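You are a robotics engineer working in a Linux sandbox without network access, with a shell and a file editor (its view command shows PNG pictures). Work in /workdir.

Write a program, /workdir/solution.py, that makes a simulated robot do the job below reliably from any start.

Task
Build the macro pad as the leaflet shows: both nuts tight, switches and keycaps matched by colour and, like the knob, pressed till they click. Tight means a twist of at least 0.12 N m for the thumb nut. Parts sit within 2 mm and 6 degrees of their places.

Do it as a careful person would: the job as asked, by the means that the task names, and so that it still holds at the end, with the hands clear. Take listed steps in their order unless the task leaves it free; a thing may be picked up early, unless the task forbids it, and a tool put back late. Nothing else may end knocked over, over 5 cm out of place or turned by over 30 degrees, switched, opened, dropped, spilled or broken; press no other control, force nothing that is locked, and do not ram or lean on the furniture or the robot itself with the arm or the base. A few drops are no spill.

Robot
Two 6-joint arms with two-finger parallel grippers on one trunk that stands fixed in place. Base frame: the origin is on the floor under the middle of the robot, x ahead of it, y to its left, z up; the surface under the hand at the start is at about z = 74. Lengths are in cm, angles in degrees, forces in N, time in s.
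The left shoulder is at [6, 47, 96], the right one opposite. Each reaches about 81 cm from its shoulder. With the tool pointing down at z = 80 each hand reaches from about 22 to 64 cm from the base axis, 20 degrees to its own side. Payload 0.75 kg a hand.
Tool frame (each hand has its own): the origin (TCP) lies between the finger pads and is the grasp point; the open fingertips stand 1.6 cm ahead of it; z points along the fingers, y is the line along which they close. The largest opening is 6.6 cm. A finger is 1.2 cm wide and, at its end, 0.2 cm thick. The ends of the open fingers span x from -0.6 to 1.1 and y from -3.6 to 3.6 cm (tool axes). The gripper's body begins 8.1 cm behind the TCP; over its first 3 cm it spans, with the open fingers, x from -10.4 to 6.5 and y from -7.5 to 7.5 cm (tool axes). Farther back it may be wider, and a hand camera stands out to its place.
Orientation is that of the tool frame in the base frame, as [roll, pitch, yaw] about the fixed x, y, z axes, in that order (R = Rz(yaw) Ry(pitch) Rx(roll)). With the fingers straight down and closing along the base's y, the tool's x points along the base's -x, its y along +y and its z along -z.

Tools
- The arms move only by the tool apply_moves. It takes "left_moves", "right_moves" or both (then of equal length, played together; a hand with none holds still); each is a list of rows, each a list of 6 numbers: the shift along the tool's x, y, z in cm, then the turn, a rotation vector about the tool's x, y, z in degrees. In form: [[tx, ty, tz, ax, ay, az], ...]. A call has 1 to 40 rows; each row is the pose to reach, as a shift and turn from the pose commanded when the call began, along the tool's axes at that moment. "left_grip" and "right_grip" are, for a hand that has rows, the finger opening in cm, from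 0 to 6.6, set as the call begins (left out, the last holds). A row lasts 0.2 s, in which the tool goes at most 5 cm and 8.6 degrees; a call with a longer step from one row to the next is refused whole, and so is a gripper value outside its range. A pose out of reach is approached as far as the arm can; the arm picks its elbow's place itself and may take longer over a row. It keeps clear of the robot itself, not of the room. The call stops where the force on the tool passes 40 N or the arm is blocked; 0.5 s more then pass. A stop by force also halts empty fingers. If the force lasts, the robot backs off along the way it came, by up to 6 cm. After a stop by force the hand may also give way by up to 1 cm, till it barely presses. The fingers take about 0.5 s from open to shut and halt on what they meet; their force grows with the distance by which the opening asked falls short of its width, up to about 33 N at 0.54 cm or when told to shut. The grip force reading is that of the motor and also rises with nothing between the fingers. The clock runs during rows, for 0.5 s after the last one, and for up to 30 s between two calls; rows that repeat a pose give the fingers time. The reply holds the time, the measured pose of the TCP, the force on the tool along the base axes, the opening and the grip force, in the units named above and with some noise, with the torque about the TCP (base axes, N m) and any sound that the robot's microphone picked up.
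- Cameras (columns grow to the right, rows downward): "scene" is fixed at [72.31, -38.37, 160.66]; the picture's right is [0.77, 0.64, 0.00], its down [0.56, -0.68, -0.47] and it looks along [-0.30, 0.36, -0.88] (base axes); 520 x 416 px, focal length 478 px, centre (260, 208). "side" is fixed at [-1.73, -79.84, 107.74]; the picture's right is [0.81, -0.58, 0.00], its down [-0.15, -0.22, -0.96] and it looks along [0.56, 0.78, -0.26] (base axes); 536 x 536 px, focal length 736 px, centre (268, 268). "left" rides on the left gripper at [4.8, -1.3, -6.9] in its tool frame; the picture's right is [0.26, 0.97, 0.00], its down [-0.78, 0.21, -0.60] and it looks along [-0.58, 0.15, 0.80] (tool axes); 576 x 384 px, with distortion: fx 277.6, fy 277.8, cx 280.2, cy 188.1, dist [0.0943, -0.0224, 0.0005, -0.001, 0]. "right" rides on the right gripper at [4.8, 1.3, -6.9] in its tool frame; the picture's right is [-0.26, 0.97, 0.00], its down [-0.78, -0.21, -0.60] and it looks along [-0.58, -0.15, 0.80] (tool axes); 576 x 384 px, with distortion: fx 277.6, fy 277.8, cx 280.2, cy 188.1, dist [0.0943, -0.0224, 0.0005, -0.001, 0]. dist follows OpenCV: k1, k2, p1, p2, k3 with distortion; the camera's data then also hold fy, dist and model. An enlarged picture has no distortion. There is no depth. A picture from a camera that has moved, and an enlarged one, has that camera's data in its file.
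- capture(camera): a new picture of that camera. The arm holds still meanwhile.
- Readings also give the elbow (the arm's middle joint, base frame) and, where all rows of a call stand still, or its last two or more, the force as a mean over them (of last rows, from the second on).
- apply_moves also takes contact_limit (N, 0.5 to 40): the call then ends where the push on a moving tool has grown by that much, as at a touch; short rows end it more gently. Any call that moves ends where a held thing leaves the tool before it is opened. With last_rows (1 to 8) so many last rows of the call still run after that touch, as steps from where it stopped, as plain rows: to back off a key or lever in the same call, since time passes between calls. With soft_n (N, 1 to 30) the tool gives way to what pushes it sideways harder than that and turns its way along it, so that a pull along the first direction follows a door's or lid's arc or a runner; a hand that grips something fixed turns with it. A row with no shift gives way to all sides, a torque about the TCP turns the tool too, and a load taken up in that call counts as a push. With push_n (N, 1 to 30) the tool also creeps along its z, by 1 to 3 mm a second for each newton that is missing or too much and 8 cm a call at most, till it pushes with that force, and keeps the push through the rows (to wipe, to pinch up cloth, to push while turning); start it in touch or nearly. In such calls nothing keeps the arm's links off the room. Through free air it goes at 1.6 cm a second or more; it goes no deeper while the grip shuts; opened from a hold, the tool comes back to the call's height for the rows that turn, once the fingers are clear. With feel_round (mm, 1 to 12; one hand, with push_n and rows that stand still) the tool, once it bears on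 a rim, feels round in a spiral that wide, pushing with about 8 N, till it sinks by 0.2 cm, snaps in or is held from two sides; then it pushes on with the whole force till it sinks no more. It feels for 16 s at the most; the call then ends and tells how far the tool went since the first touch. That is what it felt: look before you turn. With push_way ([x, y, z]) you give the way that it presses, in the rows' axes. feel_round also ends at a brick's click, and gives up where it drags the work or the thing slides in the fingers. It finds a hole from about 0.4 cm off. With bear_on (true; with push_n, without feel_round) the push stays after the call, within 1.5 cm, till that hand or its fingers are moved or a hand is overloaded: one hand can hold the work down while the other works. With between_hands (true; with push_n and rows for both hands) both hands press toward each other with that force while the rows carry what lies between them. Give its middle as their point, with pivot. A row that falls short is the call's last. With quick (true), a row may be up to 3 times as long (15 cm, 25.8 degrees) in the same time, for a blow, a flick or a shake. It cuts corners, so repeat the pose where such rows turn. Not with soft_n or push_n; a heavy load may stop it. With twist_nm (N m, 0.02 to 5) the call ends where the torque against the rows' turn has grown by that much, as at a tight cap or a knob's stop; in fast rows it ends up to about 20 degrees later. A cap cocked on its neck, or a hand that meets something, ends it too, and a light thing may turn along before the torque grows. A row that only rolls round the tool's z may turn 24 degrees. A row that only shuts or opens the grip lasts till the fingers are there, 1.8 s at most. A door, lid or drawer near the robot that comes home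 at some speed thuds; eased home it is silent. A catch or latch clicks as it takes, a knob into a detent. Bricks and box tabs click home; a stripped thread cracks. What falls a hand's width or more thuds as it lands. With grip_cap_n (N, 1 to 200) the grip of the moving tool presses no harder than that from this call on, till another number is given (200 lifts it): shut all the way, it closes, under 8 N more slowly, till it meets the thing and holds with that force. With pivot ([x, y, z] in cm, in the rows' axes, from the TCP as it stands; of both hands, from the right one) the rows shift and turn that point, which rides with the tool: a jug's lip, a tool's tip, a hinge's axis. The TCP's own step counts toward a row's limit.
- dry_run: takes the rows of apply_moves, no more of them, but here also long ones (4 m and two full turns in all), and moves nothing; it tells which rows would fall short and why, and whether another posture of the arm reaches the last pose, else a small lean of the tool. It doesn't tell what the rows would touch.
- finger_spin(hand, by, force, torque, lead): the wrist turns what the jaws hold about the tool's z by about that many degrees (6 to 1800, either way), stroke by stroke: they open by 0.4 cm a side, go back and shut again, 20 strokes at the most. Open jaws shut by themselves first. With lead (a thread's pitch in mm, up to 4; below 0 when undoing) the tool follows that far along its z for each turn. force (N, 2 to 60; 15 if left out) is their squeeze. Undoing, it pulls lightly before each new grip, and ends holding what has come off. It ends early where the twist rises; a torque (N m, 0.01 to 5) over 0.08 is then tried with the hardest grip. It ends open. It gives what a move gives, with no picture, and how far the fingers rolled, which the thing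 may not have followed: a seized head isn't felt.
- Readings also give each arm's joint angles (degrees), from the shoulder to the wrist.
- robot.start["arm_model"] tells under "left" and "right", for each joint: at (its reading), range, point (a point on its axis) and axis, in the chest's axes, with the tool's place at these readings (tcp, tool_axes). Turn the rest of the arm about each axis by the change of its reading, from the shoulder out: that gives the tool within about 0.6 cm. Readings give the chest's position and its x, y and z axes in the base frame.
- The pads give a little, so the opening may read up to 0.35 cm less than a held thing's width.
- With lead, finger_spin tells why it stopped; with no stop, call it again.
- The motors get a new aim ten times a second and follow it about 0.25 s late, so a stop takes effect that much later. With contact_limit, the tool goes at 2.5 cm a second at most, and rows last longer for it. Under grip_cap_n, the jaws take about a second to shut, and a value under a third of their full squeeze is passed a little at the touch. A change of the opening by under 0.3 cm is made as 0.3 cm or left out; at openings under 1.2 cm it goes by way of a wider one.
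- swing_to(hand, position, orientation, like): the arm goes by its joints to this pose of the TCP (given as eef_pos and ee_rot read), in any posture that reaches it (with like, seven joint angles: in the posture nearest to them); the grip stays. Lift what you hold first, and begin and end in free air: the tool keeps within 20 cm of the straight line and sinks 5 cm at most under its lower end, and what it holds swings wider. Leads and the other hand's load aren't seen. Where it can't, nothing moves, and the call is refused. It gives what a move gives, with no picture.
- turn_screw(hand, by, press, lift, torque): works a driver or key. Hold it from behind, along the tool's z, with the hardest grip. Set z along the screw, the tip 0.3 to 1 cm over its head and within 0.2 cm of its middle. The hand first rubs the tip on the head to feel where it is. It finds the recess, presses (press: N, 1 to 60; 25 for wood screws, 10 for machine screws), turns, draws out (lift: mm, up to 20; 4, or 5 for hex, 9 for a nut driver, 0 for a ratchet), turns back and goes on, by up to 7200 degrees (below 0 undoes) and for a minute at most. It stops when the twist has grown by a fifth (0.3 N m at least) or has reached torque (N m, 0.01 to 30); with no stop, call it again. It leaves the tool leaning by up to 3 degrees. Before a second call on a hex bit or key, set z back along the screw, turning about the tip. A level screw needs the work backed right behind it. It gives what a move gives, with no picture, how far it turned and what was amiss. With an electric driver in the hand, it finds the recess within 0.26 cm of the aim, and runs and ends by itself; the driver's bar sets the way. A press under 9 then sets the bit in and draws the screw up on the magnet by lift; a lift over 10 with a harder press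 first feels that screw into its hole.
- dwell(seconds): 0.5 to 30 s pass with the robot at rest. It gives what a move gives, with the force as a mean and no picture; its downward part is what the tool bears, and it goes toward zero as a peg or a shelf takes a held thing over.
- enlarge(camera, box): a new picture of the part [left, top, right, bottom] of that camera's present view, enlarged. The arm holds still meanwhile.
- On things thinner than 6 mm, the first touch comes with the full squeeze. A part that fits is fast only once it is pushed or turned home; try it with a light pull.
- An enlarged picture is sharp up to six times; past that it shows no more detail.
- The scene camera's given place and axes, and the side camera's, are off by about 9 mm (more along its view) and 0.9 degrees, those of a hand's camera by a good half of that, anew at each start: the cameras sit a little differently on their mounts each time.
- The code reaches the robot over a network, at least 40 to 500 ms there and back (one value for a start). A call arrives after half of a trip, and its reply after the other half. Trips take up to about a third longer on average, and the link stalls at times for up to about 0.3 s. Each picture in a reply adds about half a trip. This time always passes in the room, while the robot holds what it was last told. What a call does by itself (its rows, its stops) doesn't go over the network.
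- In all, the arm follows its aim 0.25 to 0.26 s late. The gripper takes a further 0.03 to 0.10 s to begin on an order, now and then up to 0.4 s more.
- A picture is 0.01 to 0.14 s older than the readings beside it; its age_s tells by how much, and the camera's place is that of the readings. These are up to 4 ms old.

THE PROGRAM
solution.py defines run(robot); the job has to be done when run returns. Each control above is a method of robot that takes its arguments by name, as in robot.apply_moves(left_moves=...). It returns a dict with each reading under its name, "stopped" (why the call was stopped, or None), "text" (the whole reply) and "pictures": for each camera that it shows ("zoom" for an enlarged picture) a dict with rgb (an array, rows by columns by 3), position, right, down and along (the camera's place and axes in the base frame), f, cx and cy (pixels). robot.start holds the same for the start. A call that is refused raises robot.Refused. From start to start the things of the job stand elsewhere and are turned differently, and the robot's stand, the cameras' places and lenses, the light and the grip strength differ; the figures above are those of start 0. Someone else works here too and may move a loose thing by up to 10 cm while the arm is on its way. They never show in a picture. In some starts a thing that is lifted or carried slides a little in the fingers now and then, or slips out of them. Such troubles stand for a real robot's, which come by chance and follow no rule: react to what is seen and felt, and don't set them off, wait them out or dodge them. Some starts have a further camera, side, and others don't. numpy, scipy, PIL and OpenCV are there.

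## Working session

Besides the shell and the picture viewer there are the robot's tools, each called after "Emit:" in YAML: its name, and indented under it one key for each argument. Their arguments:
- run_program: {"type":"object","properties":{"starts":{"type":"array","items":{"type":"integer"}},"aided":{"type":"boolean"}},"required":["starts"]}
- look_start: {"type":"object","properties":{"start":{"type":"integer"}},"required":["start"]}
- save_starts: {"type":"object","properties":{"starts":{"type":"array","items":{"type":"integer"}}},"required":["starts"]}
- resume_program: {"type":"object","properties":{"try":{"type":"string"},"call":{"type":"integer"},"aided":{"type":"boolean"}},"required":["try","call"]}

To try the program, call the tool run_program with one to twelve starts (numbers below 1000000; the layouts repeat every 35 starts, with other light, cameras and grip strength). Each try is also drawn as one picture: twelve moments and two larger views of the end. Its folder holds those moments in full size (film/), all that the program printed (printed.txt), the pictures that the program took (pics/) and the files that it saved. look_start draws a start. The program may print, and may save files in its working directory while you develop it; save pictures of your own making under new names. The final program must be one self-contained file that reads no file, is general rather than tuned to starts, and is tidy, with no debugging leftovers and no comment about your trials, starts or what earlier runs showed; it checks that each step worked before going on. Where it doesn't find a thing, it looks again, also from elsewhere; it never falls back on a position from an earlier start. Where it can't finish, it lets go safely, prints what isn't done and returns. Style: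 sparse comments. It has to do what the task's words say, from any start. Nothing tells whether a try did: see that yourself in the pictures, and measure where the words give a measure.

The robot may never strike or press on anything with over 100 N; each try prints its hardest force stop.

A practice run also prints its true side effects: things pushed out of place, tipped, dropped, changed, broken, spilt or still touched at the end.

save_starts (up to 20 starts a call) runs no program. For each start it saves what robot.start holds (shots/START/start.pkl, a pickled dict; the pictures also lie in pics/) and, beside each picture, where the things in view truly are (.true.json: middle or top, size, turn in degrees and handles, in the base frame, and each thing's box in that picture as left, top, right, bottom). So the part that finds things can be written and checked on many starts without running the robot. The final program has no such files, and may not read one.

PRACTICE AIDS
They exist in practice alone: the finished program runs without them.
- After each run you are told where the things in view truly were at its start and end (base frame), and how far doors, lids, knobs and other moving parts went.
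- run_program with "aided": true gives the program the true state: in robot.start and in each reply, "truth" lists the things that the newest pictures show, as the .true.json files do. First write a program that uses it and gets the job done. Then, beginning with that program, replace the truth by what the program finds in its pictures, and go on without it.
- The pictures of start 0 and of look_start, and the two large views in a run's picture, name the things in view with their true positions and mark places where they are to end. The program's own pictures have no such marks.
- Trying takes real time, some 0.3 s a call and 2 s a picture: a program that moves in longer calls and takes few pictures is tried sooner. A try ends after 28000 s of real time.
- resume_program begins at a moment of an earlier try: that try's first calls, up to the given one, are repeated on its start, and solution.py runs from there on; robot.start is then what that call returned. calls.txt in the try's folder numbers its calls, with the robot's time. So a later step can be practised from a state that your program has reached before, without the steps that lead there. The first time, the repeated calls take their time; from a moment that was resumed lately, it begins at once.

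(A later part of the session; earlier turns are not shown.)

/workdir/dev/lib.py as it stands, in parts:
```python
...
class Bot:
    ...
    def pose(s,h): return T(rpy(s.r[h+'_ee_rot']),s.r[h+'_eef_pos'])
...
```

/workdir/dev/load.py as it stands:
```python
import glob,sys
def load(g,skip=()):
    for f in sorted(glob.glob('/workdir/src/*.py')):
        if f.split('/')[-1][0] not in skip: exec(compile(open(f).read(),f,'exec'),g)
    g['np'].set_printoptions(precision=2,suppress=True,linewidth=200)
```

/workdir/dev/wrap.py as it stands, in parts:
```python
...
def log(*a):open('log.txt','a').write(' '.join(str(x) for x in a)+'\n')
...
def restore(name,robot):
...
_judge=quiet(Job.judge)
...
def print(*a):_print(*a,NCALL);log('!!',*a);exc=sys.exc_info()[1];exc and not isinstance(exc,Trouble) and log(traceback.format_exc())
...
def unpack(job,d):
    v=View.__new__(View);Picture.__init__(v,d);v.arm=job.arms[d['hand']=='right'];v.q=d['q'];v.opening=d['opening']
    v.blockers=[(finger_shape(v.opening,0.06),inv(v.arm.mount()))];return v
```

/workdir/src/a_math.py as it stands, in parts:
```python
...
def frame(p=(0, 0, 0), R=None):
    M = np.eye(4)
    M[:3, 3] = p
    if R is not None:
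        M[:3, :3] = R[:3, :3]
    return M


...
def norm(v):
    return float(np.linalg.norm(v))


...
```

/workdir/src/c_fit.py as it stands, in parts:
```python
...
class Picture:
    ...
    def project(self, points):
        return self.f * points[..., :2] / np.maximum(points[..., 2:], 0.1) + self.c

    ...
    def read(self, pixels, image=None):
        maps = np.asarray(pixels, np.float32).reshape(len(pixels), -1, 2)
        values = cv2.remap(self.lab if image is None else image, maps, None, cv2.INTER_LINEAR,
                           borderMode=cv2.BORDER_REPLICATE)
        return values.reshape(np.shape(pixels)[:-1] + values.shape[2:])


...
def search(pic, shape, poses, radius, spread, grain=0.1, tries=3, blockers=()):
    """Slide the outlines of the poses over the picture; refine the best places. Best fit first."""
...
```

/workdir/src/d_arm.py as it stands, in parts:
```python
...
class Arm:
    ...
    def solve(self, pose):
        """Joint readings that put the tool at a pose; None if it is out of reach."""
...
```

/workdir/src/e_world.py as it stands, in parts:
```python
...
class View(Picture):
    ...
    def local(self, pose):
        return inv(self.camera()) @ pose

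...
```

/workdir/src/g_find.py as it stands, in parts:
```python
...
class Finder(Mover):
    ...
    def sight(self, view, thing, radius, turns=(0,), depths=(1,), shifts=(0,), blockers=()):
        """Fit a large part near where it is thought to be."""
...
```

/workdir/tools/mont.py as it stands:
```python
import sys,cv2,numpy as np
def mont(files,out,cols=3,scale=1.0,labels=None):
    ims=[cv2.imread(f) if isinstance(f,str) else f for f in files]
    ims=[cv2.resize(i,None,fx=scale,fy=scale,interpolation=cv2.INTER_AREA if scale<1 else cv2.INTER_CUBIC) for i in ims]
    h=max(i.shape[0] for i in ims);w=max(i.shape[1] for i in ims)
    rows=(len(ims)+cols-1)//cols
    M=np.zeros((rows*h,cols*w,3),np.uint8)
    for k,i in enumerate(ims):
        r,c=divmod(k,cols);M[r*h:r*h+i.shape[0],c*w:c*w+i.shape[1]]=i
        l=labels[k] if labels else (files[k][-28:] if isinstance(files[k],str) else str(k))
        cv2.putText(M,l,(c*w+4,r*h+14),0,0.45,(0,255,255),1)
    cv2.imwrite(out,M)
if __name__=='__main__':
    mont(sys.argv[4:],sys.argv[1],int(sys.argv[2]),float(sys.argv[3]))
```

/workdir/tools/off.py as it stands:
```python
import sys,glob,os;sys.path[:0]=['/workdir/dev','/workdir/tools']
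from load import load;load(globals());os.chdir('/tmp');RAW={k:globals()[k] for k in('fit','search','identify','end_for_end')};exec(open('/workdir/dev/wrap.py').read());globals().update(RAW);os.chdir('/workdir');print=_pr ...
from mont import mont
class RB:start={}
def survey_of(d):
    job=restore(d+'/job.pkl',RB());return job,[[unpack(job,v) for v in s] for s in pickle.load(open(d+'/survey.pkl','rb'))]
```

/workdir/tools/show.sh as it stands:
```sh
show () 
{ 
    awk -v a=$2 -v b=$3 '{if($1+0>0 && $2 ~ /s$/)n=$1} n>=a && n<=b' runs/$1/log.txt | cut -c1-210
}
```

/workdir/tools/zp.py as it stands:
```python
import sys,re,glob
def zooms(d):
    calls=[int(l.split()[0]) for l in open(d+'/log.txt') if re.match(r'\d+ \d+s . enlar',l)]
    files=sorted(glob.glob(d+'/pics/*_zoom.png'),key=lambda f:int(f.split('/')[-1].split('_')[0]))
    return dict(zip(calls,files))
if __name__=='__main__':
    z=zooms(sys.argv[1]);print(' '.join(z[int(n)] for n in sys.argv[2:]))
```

```bash
cd /workdir; . tools/show.sh; show 039_start79 735 830 | grep -v ' apply 2r' | cut -c1-170 | head -70; echo; show 039_start87 128 175 | cut -c1-170
```

```text
735 1551s l enlar camera=left box=[223, 122, 356, 211] 
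      fit switch 0.72 478 [ 0.07  0.01 -0.04 -0.79  0.14 -0.01] 
736 1551s l enlar camera=left box=[165, 36, 409, 200] 
      search pad 0.78 1034 [-0.03  0.01  0.03 -0.3   0.24  0.09] 
      fit pad 0.77 1723 [-0.   -0.    0.   -0.02  0.05  0.01] 
      EMPTY switch 0.47 [-0.    0.   -0.29  0.68 -0.89  0.2 ]
737 1555s l apply 6r -> [40.04, 9.86, 78.76] F[-0.2, -0.3, 1.3] Tz0.04 w1.46 g32.8 
      sink 0.35 [-0.03  0.08 -0.35] [ 0.27 -0.31 -0.08]
746 1568s l apply 4r -> [40.01, 9.93, 78.41] F[3.3, -3.3, -2.5] Tz0.05 w1.46 g33.3 
      sink 0.32 [-0.01  0.09 -0.32] [ 0.27  0.19 -0.04]
754 1579s l apply 4r -> [39.97, 10.0, 78.38] F[-0.1, -0.8, -2.8] Tz0.06 w1.46 g33.1 
      sink 0.43 [-0.03  0.12 -0.43] [0.44 0.19 0.05]
765 1594s l apply 4r -> [39.96, 10.01, 78.48] F[2.9, -2.6, -2.4] Tz-0.03 w1.46 g32.6 
      sink 0.33 [-0.05  0.07 -0.33] [0.25 0.11 0.01]
774 1608s l apply 10r -> [39.85, 10.05, 81.06] F[0.2, 0.0, -2.5] Tz-0.03 w1.46 g32.8 
775 1608s l enlar camera=left box=[223, 124, 356, 212] 
      fit switch 0.73 477 [ 0.01 -0.   -0.01 -0.21  0.03 -0.02] 
776 1608s l enlar camera=left box=[168, 43, 411, 205] 
      search pad 0.77 989 [-0.01 -0.07  0.03 -0.41  0.13 -0.01] 
      fit pad 0.77 1651 [-0.   -0.    0.   -0.05 -0.01 -0.01] 
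      EMPTY switch 0.44 [-0.    0.02  0.07 -0.13 -1.45  0.34]
777 1612s l apply 6r -> [39.94, 10.0, 78.75] F[-0.6, -1.2, 2.2] Tz0.04 w1.46 g33.5 
      sink 0.43 [ 0.01 -0.1  -0.43] [-0.18 -0.5  -0.09]
786 1625s l apply 4r -> [40.04, 10.1, 78.34] F[0.6, -2.3, -1.7] Tz0.02 w1.46 g32.8 
      sink 0.31 [-0.02  0.02 -0.31] [-0.1 -0.  -0. ]
794 1636s l apply 4r -> [40.06, 10.09, 78.4] F[2.8, -3.3, -2.0] Tz0.04 w1.46 g33.0 
      sink 0.45 [-0.01  0.07 -0.45] [-0.1  0.   0.1]
801 1646s l apply 4r -> [39.86, 9.89, 78.54] F[4.6, -5.1, -2.4] Tz-0.05 w1.46 g33.3 
      sink 0.34 [-0.13 -0.01 -0.34] [ 0.17 -0.02  0.09]
809 1658s l apply 10r -> [39.89, 10.03, 81.03] F[0.4, -0.2, -3.0] Tz0.03 w1.46 g33.4 
810 1658s l enlar camera=left box=[223, 124, 356, 212] 
      fit switch 0.73 476 [ 0.   -0.   -0.   -0.11  0.02 -0.  ] 
811 1658s l enlar camera=left box=[165, 42, 409, 204] 
      search pad 0.76 989 [-0.01  0.01 -0.01 -0.3   0.16  0.03] 
      fit pad 0.76 1642 [-0.   -0.    0.   -0.06  0.03 -0.  ] 
      EMPTY switch 0.43 [-0.    0.02  0.04 -0.34 -1.29  0.44]
812 1662s l apply 6r -> [39.87, 10.07, 78.75] F[1.5, 0.1, 1.6] Tz0.01 w1.46 g32.9 
      sink 0.44 [ 0.05 -0.01 -0.44] [-0.16 -0.03 -0.05]
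818 1671s l apply 4r -> [40.0, 9.95, 78.41] F[-2.3, 3.1, -0.2] Tz0.06 w1.46 g33.1 
      sink 0.32 [ 0.05 -0.01 -0.32] [ 0.02  0.07 -0.02]
!! the purple switch: the purple switch does not enter its place
>> recover [1919]
824 1679s l apply 1r -> [40.03, 9.93, 77.99] F[0.6, -1.3, 0.5] Tz-0.01 w1.46 g32.8 
825 1681s l apply 7r -> [39.97, 9.94, 81.79] F[0.2, -0.6, -1.8] Tz-0.01 w1.46 g32.7 
>> put_down  [1927]
826 1685s l apply 17r -> [28.12, 0.99, 79.03] F[0.0, 0.8, 1.8] Tz-0.07 w1.46 g33.1 
827 1685s l enlar camera=left box=[223, 124, 355, 212] 
      fit switch 0.68 481 [-0.03 -0.01 -0.11  0.07  0.18 -0.07] 
828 1688s l apply 6r -> [28.23, 0.94, 76.52] F[0.1, -2.4, 1.5] Tz0.04 w1.46 g33.0 

128 232s l apply 2r -> [46.42, 29.6, 76.43] F[-2.9, 1.4, 1.6] Tz0.01 w6.61 g0.1 
      sink -0.0 [ 0.15 -0.04  0.  ] [-0.44 -0.32 -0.16]
129 234s l apply 3r grip=0.00 -> [46.44, 29.59, 76.43] F[-2.5, 0.8, 1.7] Tz-0.01 w5.68 g32.7 
130 236s l apply 5r -> [46.37, 29.6, 79.33] F[0.7, 1.0, -2.8] Tz0.03 w5.68 g33.3 
<< take True
>> offer  [220]
131 241s l apply 21r -> [45.59, 5.42, 81.66] F[-6.7, 6.3, 0.2] Tz0.06 w5.68 g33.1 
132 241s l enlar camera=left box=[0, 0, 576, 384] 
      fit plate 0.96 575 [ 0.   -0.    0.01  0.37 -0.26 -0.02] 
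133 241s l enlar camera=left box=[0, 0, 558, 372] 
      search pad 0.72 337 [-0.06  0.07  0.17  0.32 -0.15 -0.12] 
      fit pad 0.72 568 [-0.01  0.02  0.03  0.3   0.01 -0.02] 
134 244s l apply 7r -> [43.57, 12.48, 81.4] F[4.4, -5.6, -1.6] Tz0.03 w5.71 g32.3 
135 245s l apply 6r -> [43.54, 12.61, 78.87] F[1.0, -0.1, 1.7] Tz-0.04 w5.71 g33.0 
136 247s l apply 2r -> [43.53, 12.63, 78.74] F[-1.3, 0.0, -0.5] Tz0.02 w5.71 g32.7 
137 248s l apply 2r -> [43.54, 12.6, 78.63] F[1.3, -0.5, 0.3] Tz-0.01 w5.71 g33.2 
138 249s l apply 2r -> [43.52, 12.6, 78.46] F[1.1, -0.4, 0.9] Tz-0.04 w5.71 g32.6 
139 250s l apply 2r -> [43.51, 12.57, 78.31] F[0.4, -0.9, 1.1] Tz-0.02 w5.71 g32.5 
140 251s l apply 2r -> [43.6, 12.68, 78.14] F[1.0, -0.5, 0.3] Tz-0.04 w5.71 g32.7 
141 252s l apply 2r -> [43.58, 12.64, 78.01] F[-1.1, 0.3, 0.8] Tz-0.05 w5.71 g32.8 
142 253s l apply 2r -> [43.57, 12.65, 77.95] F[-3.0, 2.1, 0.7] Tz0.19 w5.71 g32.9 
143 254s l apply 2r -> [43.53, 12.62, 77.75] F[-0.4, -1.4, 0.6] Tz0.09 w5.71 g33.1 
144 256s l apply 2r -> [43.57, 12.6, 77.46] F[-0.7, 1.2, 1.5] Tz-0.05 w5.71 g33.2 
145 257s l apply 2r -> [43.6, 12.57, 77.28] F[0.3, -0.4, 0.9] Tz0.05 w5.71 g32.8 
146 258s l apply 2r -> [43.61, 12.57, 77.18] F[0.4, -0.4, 0.6] Tz0.0 w5.71 g33.4 
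147 259s l apply 2r -> [43.62, 12.57, 77.14] F[0.3, 0.4, 3.7] Tz0.06 w5.71 g33.2 
148 260s l apply 2r -> [43.59, 12.55, 77.06] F[0.3, -0.5, 3.4] Tz-0.01 w5.71 g32.6 
149 261s l apply 2r -> [43.59, 12.55, 77.04] F[0.9, 1.1, 7.9] Tz-0.01 w5.71 g33.2 
      sink 0.23 [-0.04  0.04 -0.23] [ 0.85 -0.56 -0.13]
<< offer 
150 262s l apply 1r -> [43.57, 12.58, 77.04] F[1.2, -0.9, 0.3] Tz-0.02 w5.71 g33.6 
151 263s l apply 2r grip=6.56 -> [43.51, 12.48, 77.07] F[0.7, -2.4, -1.9] Tz-0.01 w6.61 g0.0 
152 265s l apply 7r -> [43.41, 12.7, 80.36] F[0.6, 0.2, -3.1] Tz-0.05 w6.61 g0.1 
153 267s l apply 6r -> [43.26, 12.85, 84.37] F[1.9, -1.3, -2.4] Tz-0.04 w6.61 g0.2 
154 267s l enlar camera=left box=[84, 0, 492, 271] 
      search pad 0.67 102 [-0.63 -0.1  -0.59 -1.49  0.64  0.2 ] 
      fit pad 0.7 176 [ 0.03 -0.03 -0.11 -1.22  0.87 -0.25] 
   INSPECT plate 0.42 [ 0.   -0.12  0.02  5.47 -0.86  0.37] 
!! the plate: the plate does not lie flat in its place
>> recover [264]
155 268s l apply 1r -> [43.31, 12.8, 84.45] F[1.7, -0.8, -0.6] Tz-0.03 w6.61 g0.1 
156 270s l apply 4r -> [43.35, 12.88, 84.93] F[0.4, 0.4, -2.0] Tz-0.01 w6.61 g0.0 
<< recover 
157 275s l apply 23r grip=6.60 -> [44.4, 13.3, 92.43] F[1.3, -0.9, -2.1] Tz-0.01 w6.61 g0.1 
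158 275s l enlar camera=left box=[128, 0, 431, 202] 
      search pad 0.55 744 [ 0.93  0.09 -0.28  1.22 -1.3  15.73] 
      fit pad 0.56 1239 [ 0.    0.01 -0.    0.56 -0.5  -0.06] 
159 280s l apply 18r grip=3.00 -> [44.03, 13.01, 84.99] F[1.3, -0.5, 2.0] Tz-0.05 w2.99 g0.2 
160 280s l enlar camera=left box=[87, 0, 481, 262] 
      search pad 0.83 184 [-0.13  0.07  0.06  0.29  0.09 -0.21] 
      fit pad 0.84 306 [ 0.    0.    0.    0.14 -0.01 -0.01] 
   INSPECT plate 0.96 [ 0.06 -0.02  0.07 -0.54 -0.11  0.15] 
<< persist True
>> persist nut 1  0 [274]
>> take nut way(left a300 l0 sl0 p1 o3.1 c0.0 None) [275]
161 286s l apply 22r grip=3.07 -> [30.11, 2.12, 80.47] F[0.7, 0.6, 1.3] Tz0.08 w2.99 g0.0 
162 286s l enlar camera=left box=[201, 51, 371, 164] 
      identify nut 0.73 226 [ 0.01  0.03  0.25 -0.22  0.45 -0.68] 
163 290s l apply 11r -> [30.27, 2.18, 76.34] F[0.3, 0.5, 1.7] Tz0.07 w2.99 g0.0 
164 291s l apply 2r -> [30.26, 2.22, 76.3] F[-1.3, 2.5, 1.5] Tz-0.02 w2.99 g0.1 
165 292s l apply 2r -> [30.23, 2.16, 76.03] F[-0.8, 1.1, 1.9] Tz0.03 w2.99 g0.0 
166 293s l apply 2r -> [30.21, 2.26, 75.76] F[-2.1, 2.8, 4.7] Tz-0.05 w2.99 g0.1 
      sink 0.07 [ 0.   -0.02 -0.07] [-0.02 -0.33  0.01]
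167 295s l apply 3r grip=0.00 -> [30.08, 2.19, 75.75] F[-2.4, 3.2, 4.4] Tz0.03 w1.68 g33.1 
168 296s l apply 5r -> [30.08, 2.28, 78.41] F[0.0, -0.5, -3.9] Tz0.03 w1.68 g33.0 
<< take True
>> offer  [288]
169 301s l apply 18r -> [50.29, 14.82, 82.27] F[-5.9, 3.3, 0.8] Tz0.04 w1.68 g32.9 
170 301s l enlar camera=left box=[212, 112, 358, 210] 
      fit nut 0.74 302 [-0.01 -0.    0.14 -0.13  0.03 -0.25] 
171 301s l enlar camera=left box=[153, 23, 404, 190] 
      search pad 0.95 371 [ 0.11 -0.05  0.07  0.02 -0.37  0.19] 
      fit pad 0.95 616 [ 0.   -0.    0.01 -0.02 -0.09 -0.01] 
      EMPTY nut 0.18 [-0.02 -0.01  0.14  0.24 -0.65  0.13]
172 304s l apply 6r -> [50.13, 14.62, 79.61] F[1.0, 0.1, 1.7] Tz-0.05 w1.68 g33.0 
173 305s l apply 2r -> [49.95, 14.7, 79.27] F[-2.2, 1.0, 1.6] Tz-0.05 w1.68 g33.2 
174 306s l apply 2r -> [50.04, 14.72, 79.11] F[-0.4, -0.1, 1.5] Tz-0.05 w1.68 g33.2 
175 307s l apply 2r -> [50.06, 14.68, 79.09] F[-0.5, 0.3, 0.6] Tz-0.08 w1.68 g32.8 
```

```bash
cd /workdir; cat >> tools/off.py <<'EOF'
import json
from zp import zooms
from PIL import Image
@functools.cache
def calls_of(d):
    return {int(l.split()[0]):l for l in open(d+'/log.txt') if re.match(r'\d+ \d+s ',l)},zooms(d)
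def job_at(d,call):
    f=max((f for f in glob.glob(d+'/*_s*.pkl') if int(os.path.basename(f).split('_')[0])<=call),key=lambda f:int(os.path.basename(f).split('_')[0]))
    return restore(f,RB())
def view_of(d,call,job):
    L,z=calls_of(d);j=json.load(open(z[call].replace('.png','.json')));j['rgb']=np.array(Image.open(z[call]).convert('RGB'))
    arm=job.arms[L[call].split()[2]=='r'];cam=frame(j['position'],Rotation.from_matrix(np.c_[j['right'],j['down'],j['along']]).as_matrix())
    e=arm.errors;arm.errors=e*0;global LOWEST,HIGHEST;lo,hi=LOWEST,HIGHEST;LOWEST,HIGHEST=lo-99,hi+99;q=arm.solve(cam@inv(MOUNT[arm.hand]));LOWEST,HIGHEST=lo,hi;arm.errors=e
    k=max(c for c in L if c<call and ' w' in L[c] and L[c].split()[2]==arm.hand[0])
    return unpack(job,dict(j,hand=arm.hand,q=q,opening=float(re.search(r' w([-\d.]+)',L[k])[1])))
EOF
cat > /tmp/t2.py <<'EOF'
exec(open('/workdir/tools/off.py').read())
out={'EMPTY':[],'INSPECT':[]}
for d in sorted(glob.glob('/workdir/runs/039_*'))[:12:2]:
    call=0;col=None
    for l in open(d+'/log.txt'):
        if re.match(r'\d+ \d+s ',l):call=int(l.split()[0])
        if l.startswith('>> persist the') and 'switch' in l:col=l.split()[3]
        m=re.match(r'\s+(INSPECT|EMPTY) switch ([\d.]+)',l)
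        if m and call%2:
            job=job_at(d,call);v=view_of(d,call,job);seat=frame((*SEATS[col],RIM))
            p=job.sight(v,job.pad,1.0,blockers=[(SHAPES['switch'],v.local(job.pad.pose@seat))]*(m[1]=='INSPECT'))
            if p:out[m[1]].append((float(m[2]),_judge(job,v,p.pose,'stem',seat,(0,.2,.4))[0]))
for k,v in out.items():print(k,len(v),np.percentile(v,[0,10,50,90,100],axis=0).T,np.percentile(np.mean(v,1),[0,10,50,90,100]))
EOF
python /tmp/t2.py
python - <<'EOF'
import re,glob,numpy as np
for f in sorted(glob.glob('/workdir/runs/039_*/log.txt')):
    st=None;rows=[]
    for l in open(f):
        if l.startswith('>> take') :st=[] if 'switch' in l and ' p1 ' in l else None
        if st is None:continue
        m=re.match(r'\s+sink (\S+)',l)
        if m:st.append(float(m[1]))
        m=re.match(r'\s+fit switch \S+ \d+ \[(.*)\]',l)
        if m and len(st)==1:st.append(float(m[1].split()[2]))
        if l.startswith(('<< offer','!!')):rows.append(st[:6]);st=None
    print(f[-15:-8],*rows)
EOF
```

```text
EMPTY 30 [[0.29 0.38 0.44 0.52 0.55]
 [0.25 0.28 0.33 0.36 0.39]] [0.3  0.33 0.39 0.44 0.46]
INSPECT 40 [[0.54 0.6  0.69 0.73 0.75]
 [0.36 0.76 0.85 0.88 0.9 ]] [0.45 0.68 0.76 0.8  0.82]
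start70 [-0.14, -0.09, 0.19] [0.05, -0.09, 0.41, 0.09] [0.05, -0.1, 0.15] [0.06, -0.11, 0.05] [0.06, -0.11, 0.07] [-0.17, -0.09, 0.23] [0.06, -0.12, 0.05]
start76 [-0.04, -0.04, 0.42, 0.44, 0.35, 0.18] [-0.04, -0.04, 0.38, 0.15] [0.07]
start77 [0.06, -0.04, 0.35, 0.04] [0.04, -0.1, 0.04] [-0.08, -0.11, 0.09] [0.01, -0.1, 0.04] [-0.04, -0.11, 0.42, 0.44, 0.07] [-0.13, -0.1, 0.38, 0.17] [-0.01, -0.22, 0.03]
start78 [0.07, -0.03, 0.14] [0.07, -0.04, 0.14] [-0.05, -0.07, 0.2] [-0.08, -0.06, 0.41, 0.22] [-0.05, -0.06, 0.2] [0.07, -0.07, 0.1] [-0.02, -0.05, 0.2]
start79 [-0.02, -0.04, 0.44, 0.4, 0.38, 0.47] [-0.09, -0.05, 0.25] [-0.1, -0.04, 0.45, 0.26] [-0.09, -0.05, 0.27, 0.26] [-0.21, -0.04, 0.35, 0.32, 0.43, 0.33] [0.04, -0.04, 0.08] [0.05, -0.04, 0.14] [0.03, -0.03, 0.11]
start82 [-0.09, 0.0, 0.28, 0.39, 0.39, 0.22] [-0.06, -0.01, 0.2] [-0.03, 0.03, 0.2] [0.01, -0.02, 0.14] [0.02, -0.01, 0.1] [-0.04, -0.02, 0.16] [0.05, -0.09, 0.08]
start83 [-0.02, -0.07, 0.18] [0.06, -0.1, 0.49, 0.09] [-0.03, -0.08, 0.17] [0.07, -0.1, 0.08] [0.05, -0.08, 0.12] [-0.15, -0.08, 0.26] [-0.01, -0.04, 0.2]
start84 [0.07, -0.07, 0.45, 0.08] [-0.08, -0.2, 0.47, 0.34, 0.37, 0.09] [0.04, -0.16, 0.1] [0.01, -0.09, 0.37, 0.39, 0.34, 0.33] [-0.03, -0.11, 0.44, 0.45, 0.44, 0.08] [0.06, -0.18, 0.1] [0.03, -0.17, 0.08]
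start87 [0.07, 0.02, 0.09] [-0.05, 0.06, 0.28, 0.27, 0.25] [0.06, 0.02, 0.22] [0.06, 0.06, 0.43, 0.31, 0.44, 0.2] [0.04, 0.01, 0.15] [0.02, 0.06, 0.31, 0.34, 0.31, 0.28] [-0.11, 0.09, 0.34, 0.34, 0.35, 0.35] [0.0, 0.07, 0.24] [0.02, 0.02, 0.2]
start88 [-0.1, -0.05, 0.23] [0.04]
start94 [0.03, -0.07, 0.36, 0.08] [0.08, -0.06, 0.08] [-0.05, -0.08, 0.34, 0.38, 0.17] [-0.05, -0.04, 0.2] [0.04, -0.08, 0.1] [0.05, -0.08, 0.07] [-0.06, -0.07, 0.44, 0.18]
start98 [0.06, -0.0, 0.44, 0.14] [0.01, -0.03, 0.17] [-0.06, 0.01, 0.4, 0.27, 0.37, 0.26] [-0.04, 0.01, 0.25] [0.05, -0.03, 0.39, 0.32, 0.44, 0.11] [0.02, -0.01, 0.12] [0.04, -0.01, 0.08]
```

```bash
cd /workdir; cat > /tmp/t3.py <<'EOF'
exec(open('/workdir/tools/off.py').read())
for s in (82,83,84,86):
    d=f'/workdir/runs/036_start{s}';job=restore(d+'/job.pkl',RB());sv,cl=pickle.load(open(d+'/views.pkl','rb'))
    print(s,len(sv),len(cl))
    ims=[];lab=[]
    for k,(p,v) in enumerate(cl):
        V=unpack(job,v);u=V.project(V.local(frame(p))[:3,3]).astype(int);r=int(V.f/norm(V.local(frame(p))[:3,3])*1.7)
        im=cv2.getRectSubPix(V.rgb[...,::-1].copy(),(2*r,2*r),tuple(map(float,u)));ims.append(cv2.resize(im,(130,130),interpolation=cv2.INTER_AREA));lab.append(str(k))
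    mont(ims,f'/tmp/d{s}.png',12,1,lab)
cv2.imwrite('/tmp/dall.png',np.vstack([cv2.imread(f'/tmp/d{s}.png') for s in (82,83,84,86)]))
EOF
python /tmp/t3.py
```

```text
82 20 72
83 20 72
84 20 110
86 20 110
```

```bash
cd /workdir; python - <<'EOF'
import re,glob,numpy as np
for f in sorted(glob.glob('/workdir/runs/039_*/log.txt')):
    held=None;rows=[];n=0;call=0
    L=open(f).read().split('\n')
    for i,l in enumerate(L):
        if re.match(r'\d+ \d+s ',l):call=int(l.split()[0])
        if l.startswith('<< take True'):held=True;n+=1
        m=re.match(r'\s+(fit|search) (switch|cap|nut|knob|board|plate) (\S+) \d+ \[(.*)\]',l)
        if m and held:
            g=np.array(m[4].split(),float)
            if m[1]=='search' or np.linalg.norm(g[:3])>.2 or np.abs(g[3:]).max()>4:rows.append(f'{call} {m[1]} {m[2]} {m[3]} {g}')
        if l.startswith(('<< offer','<< put_down','!!')):held=None
    print(f[-15:-8],n);print('\n'.join('    '+r for r in rows if np.abs(np.array(r.split('[')[1][:-1].split(),float)[:3]).max()>.23))
EOF
```

```text
start70 36

start76 10

start77 36
    627 search switch 0.75 [-0.07  0.01 -0.26  0.49  0.55  0.07]
    884 search switch 0.74 [ 0.04  0.01 -0.28 -0.14  0.37  0.14]
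start78 31

start79 34
    1118 fit cap 0.77 [-0.32  0.02  0.15  0.1   0.25 -0.15]
    1118 search cap 0.78 [-0.33  0.02  0.16  0.16  0.26 -0.1 ]
start82 34
    992 fit cap 0.74 [-0.28  0.02  0.19  0.03 -0.78 -2.26]
    992 search cap 0.73 [-0.3   0.04  0.2   0.23 -0.61 -1.65]
    1083 fit cap 0.66 [-0.28 -0.03  0.1  -0.58  0.39 -0.23]
    1083 search cap 0.68 [-0.3  -0.03  0.11 -0.58  0.51 -0.39]
start83 32

start84 30
    466 search switch 0.75 [ 0.13  0.02 -0.24 -0.05  0.03  0.  ]
    1058 fit cap 0.69 [-0.24 -0.    0.12 -0.24  0.08 -0.09]
    1058 search cap 0.68 [-0.25 -0.    0.13 -0.16  0.06 -0.02]
start87 32

start88 7

start94 34

start98 33
```

View /tmp/d82.png

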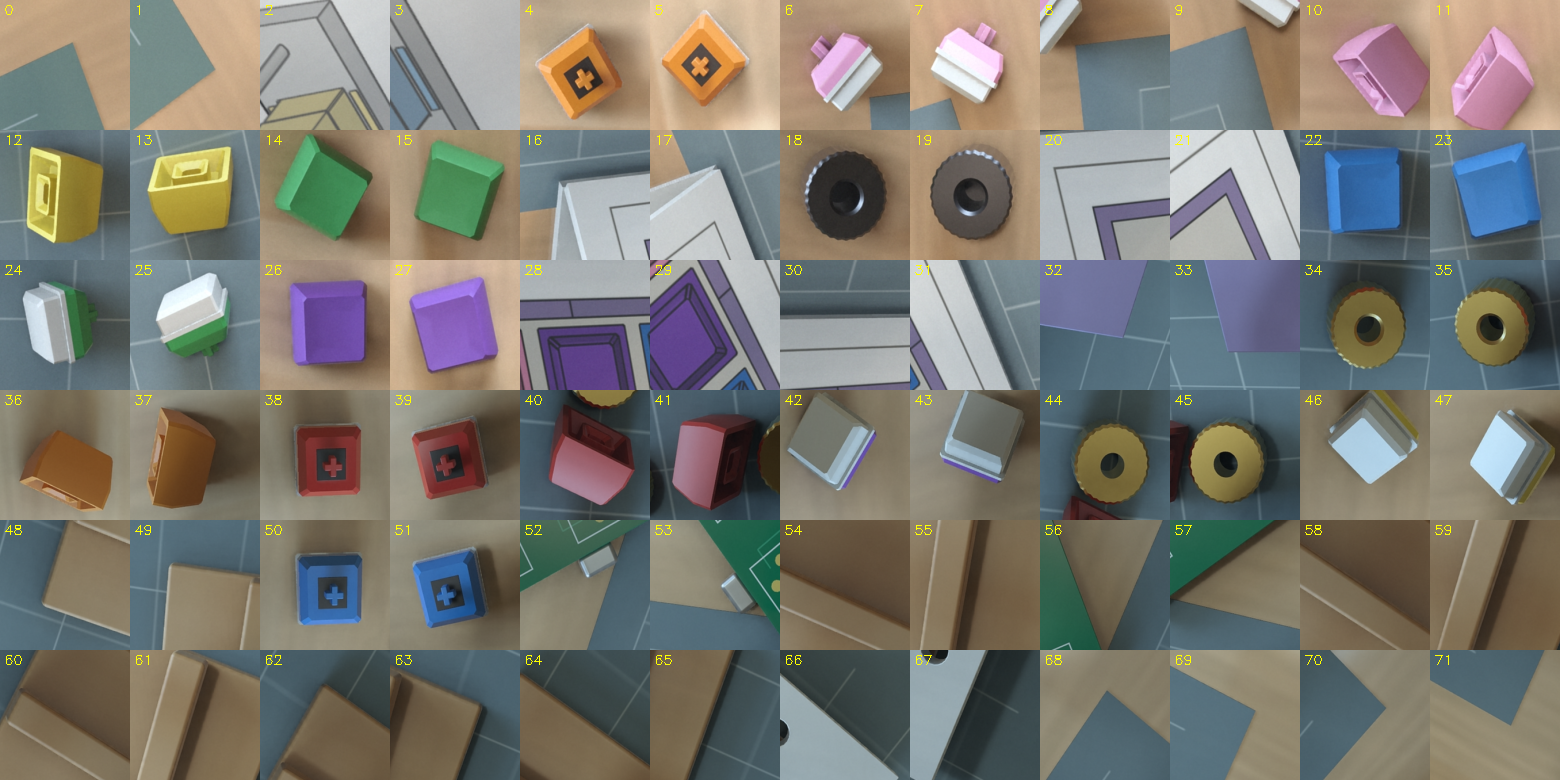

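View /tmp/d84.png

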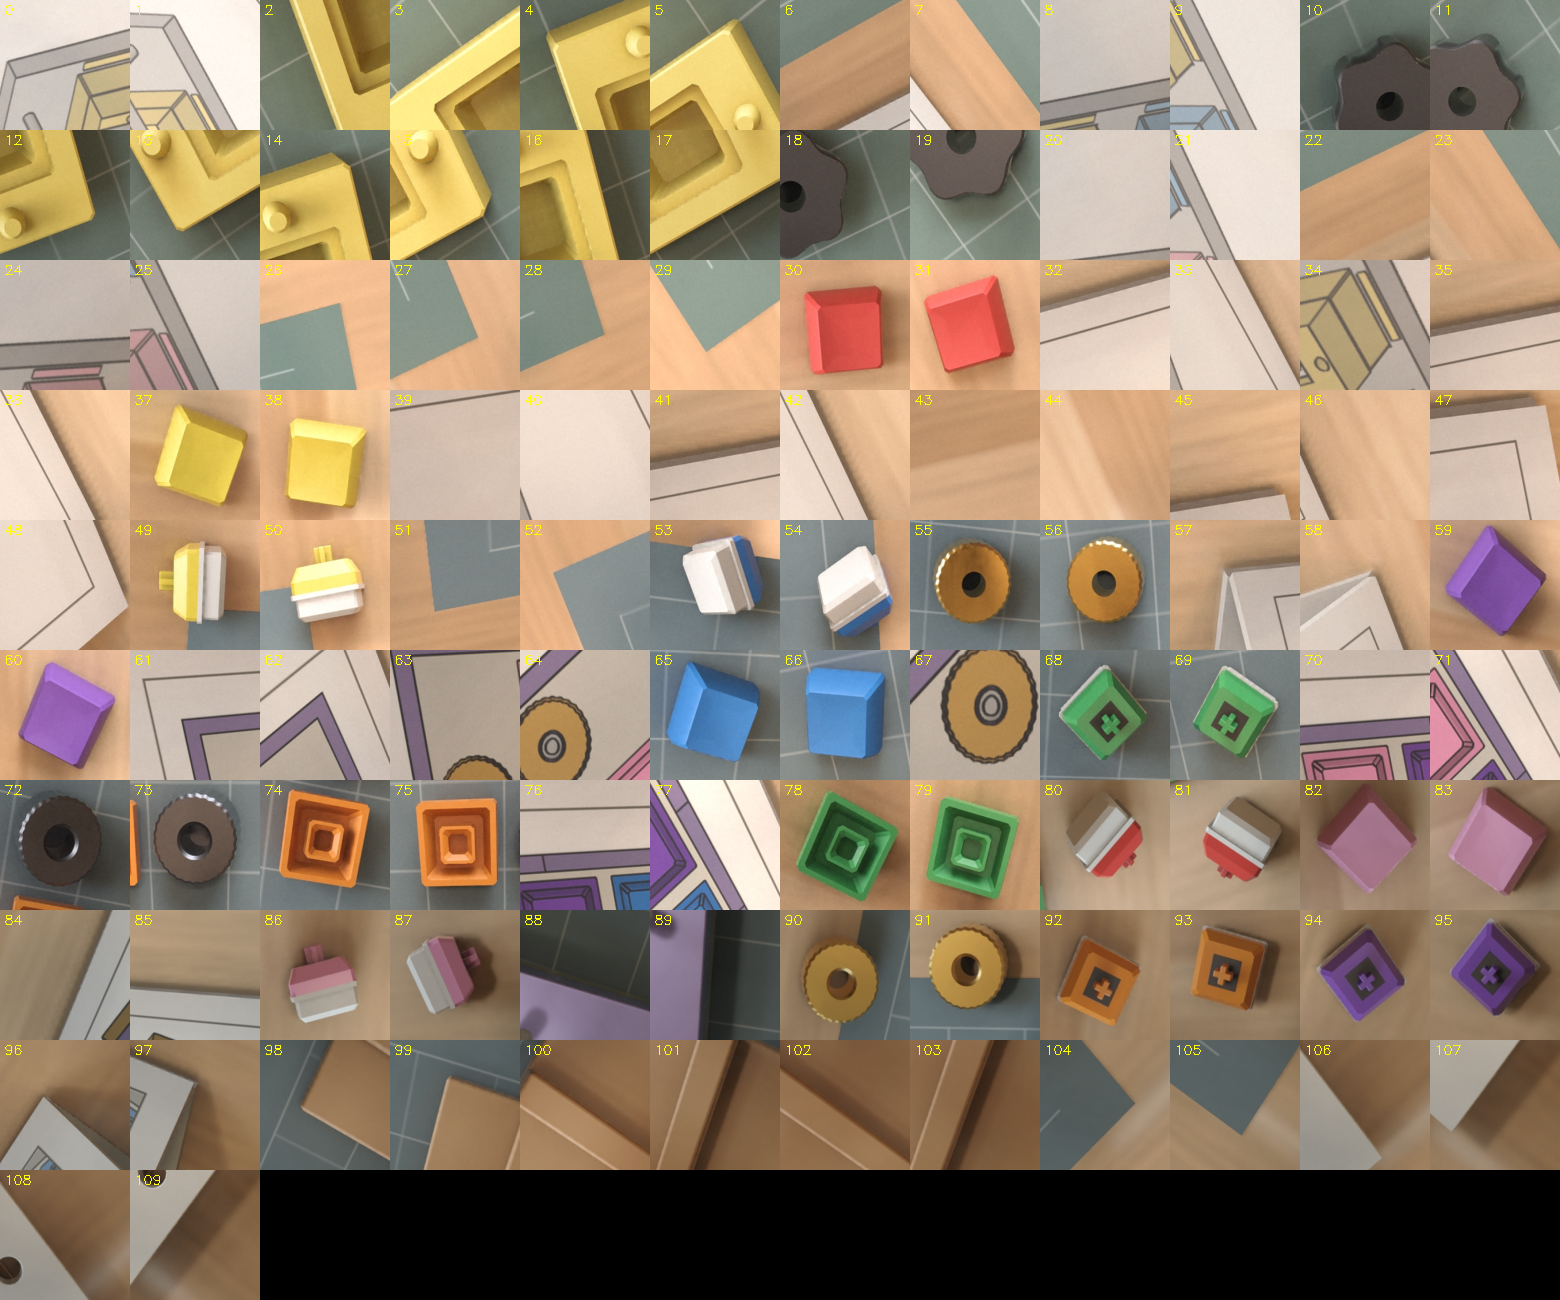

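```bash
cd /workdir; cat > tools/dropset.py <<'EOF'
exec(open('/workdir/tools/off.py').read())
D={}
for s in (82,83,84,86):
    d=f'/workdir/runs/036_start{s}';D[s]=(restore(d+'/job.pkl',RB()),*pickle.load(open(d+'/views.pkl','rb')))
def close(s,k):
    p,v=D[s][2][k];return unpack(D[s][0],v),p
def crop(V,p,size=300,r=1.5,im=None,s=1):
    c=V.local(frame(p))[:3,3];u=V.project(c)*s;r=int(V.f/norm(c)*r*s)
    im=V.rgb[...,::-1].copy() if im is None else im
    return cv2.resize(cv2.getRectSubPix(im,(2*r,2*r),tuple(map(float,u))),(size,size),interpolation=cv2.INTER_CUBIC if 2*r<size else cv2.INTER_AREA)
EOF
cat > /tmp/t3.py <<'EOF'
exec(open('/workdir/tools/dropset.py').read())
L=[(84,49),(84,50),(84,53),(84,86),(82,24),(82,46),(84,74),(84,78),(82,12),(84,72),(82,18),(84,55)]
mont([crop(*close(*a),360,1.35) for a in L],'/tmp/a.png',4,1,[str(a) for a in L])
EOF
python /tmp/t3.py
```

```text
(no output)
```

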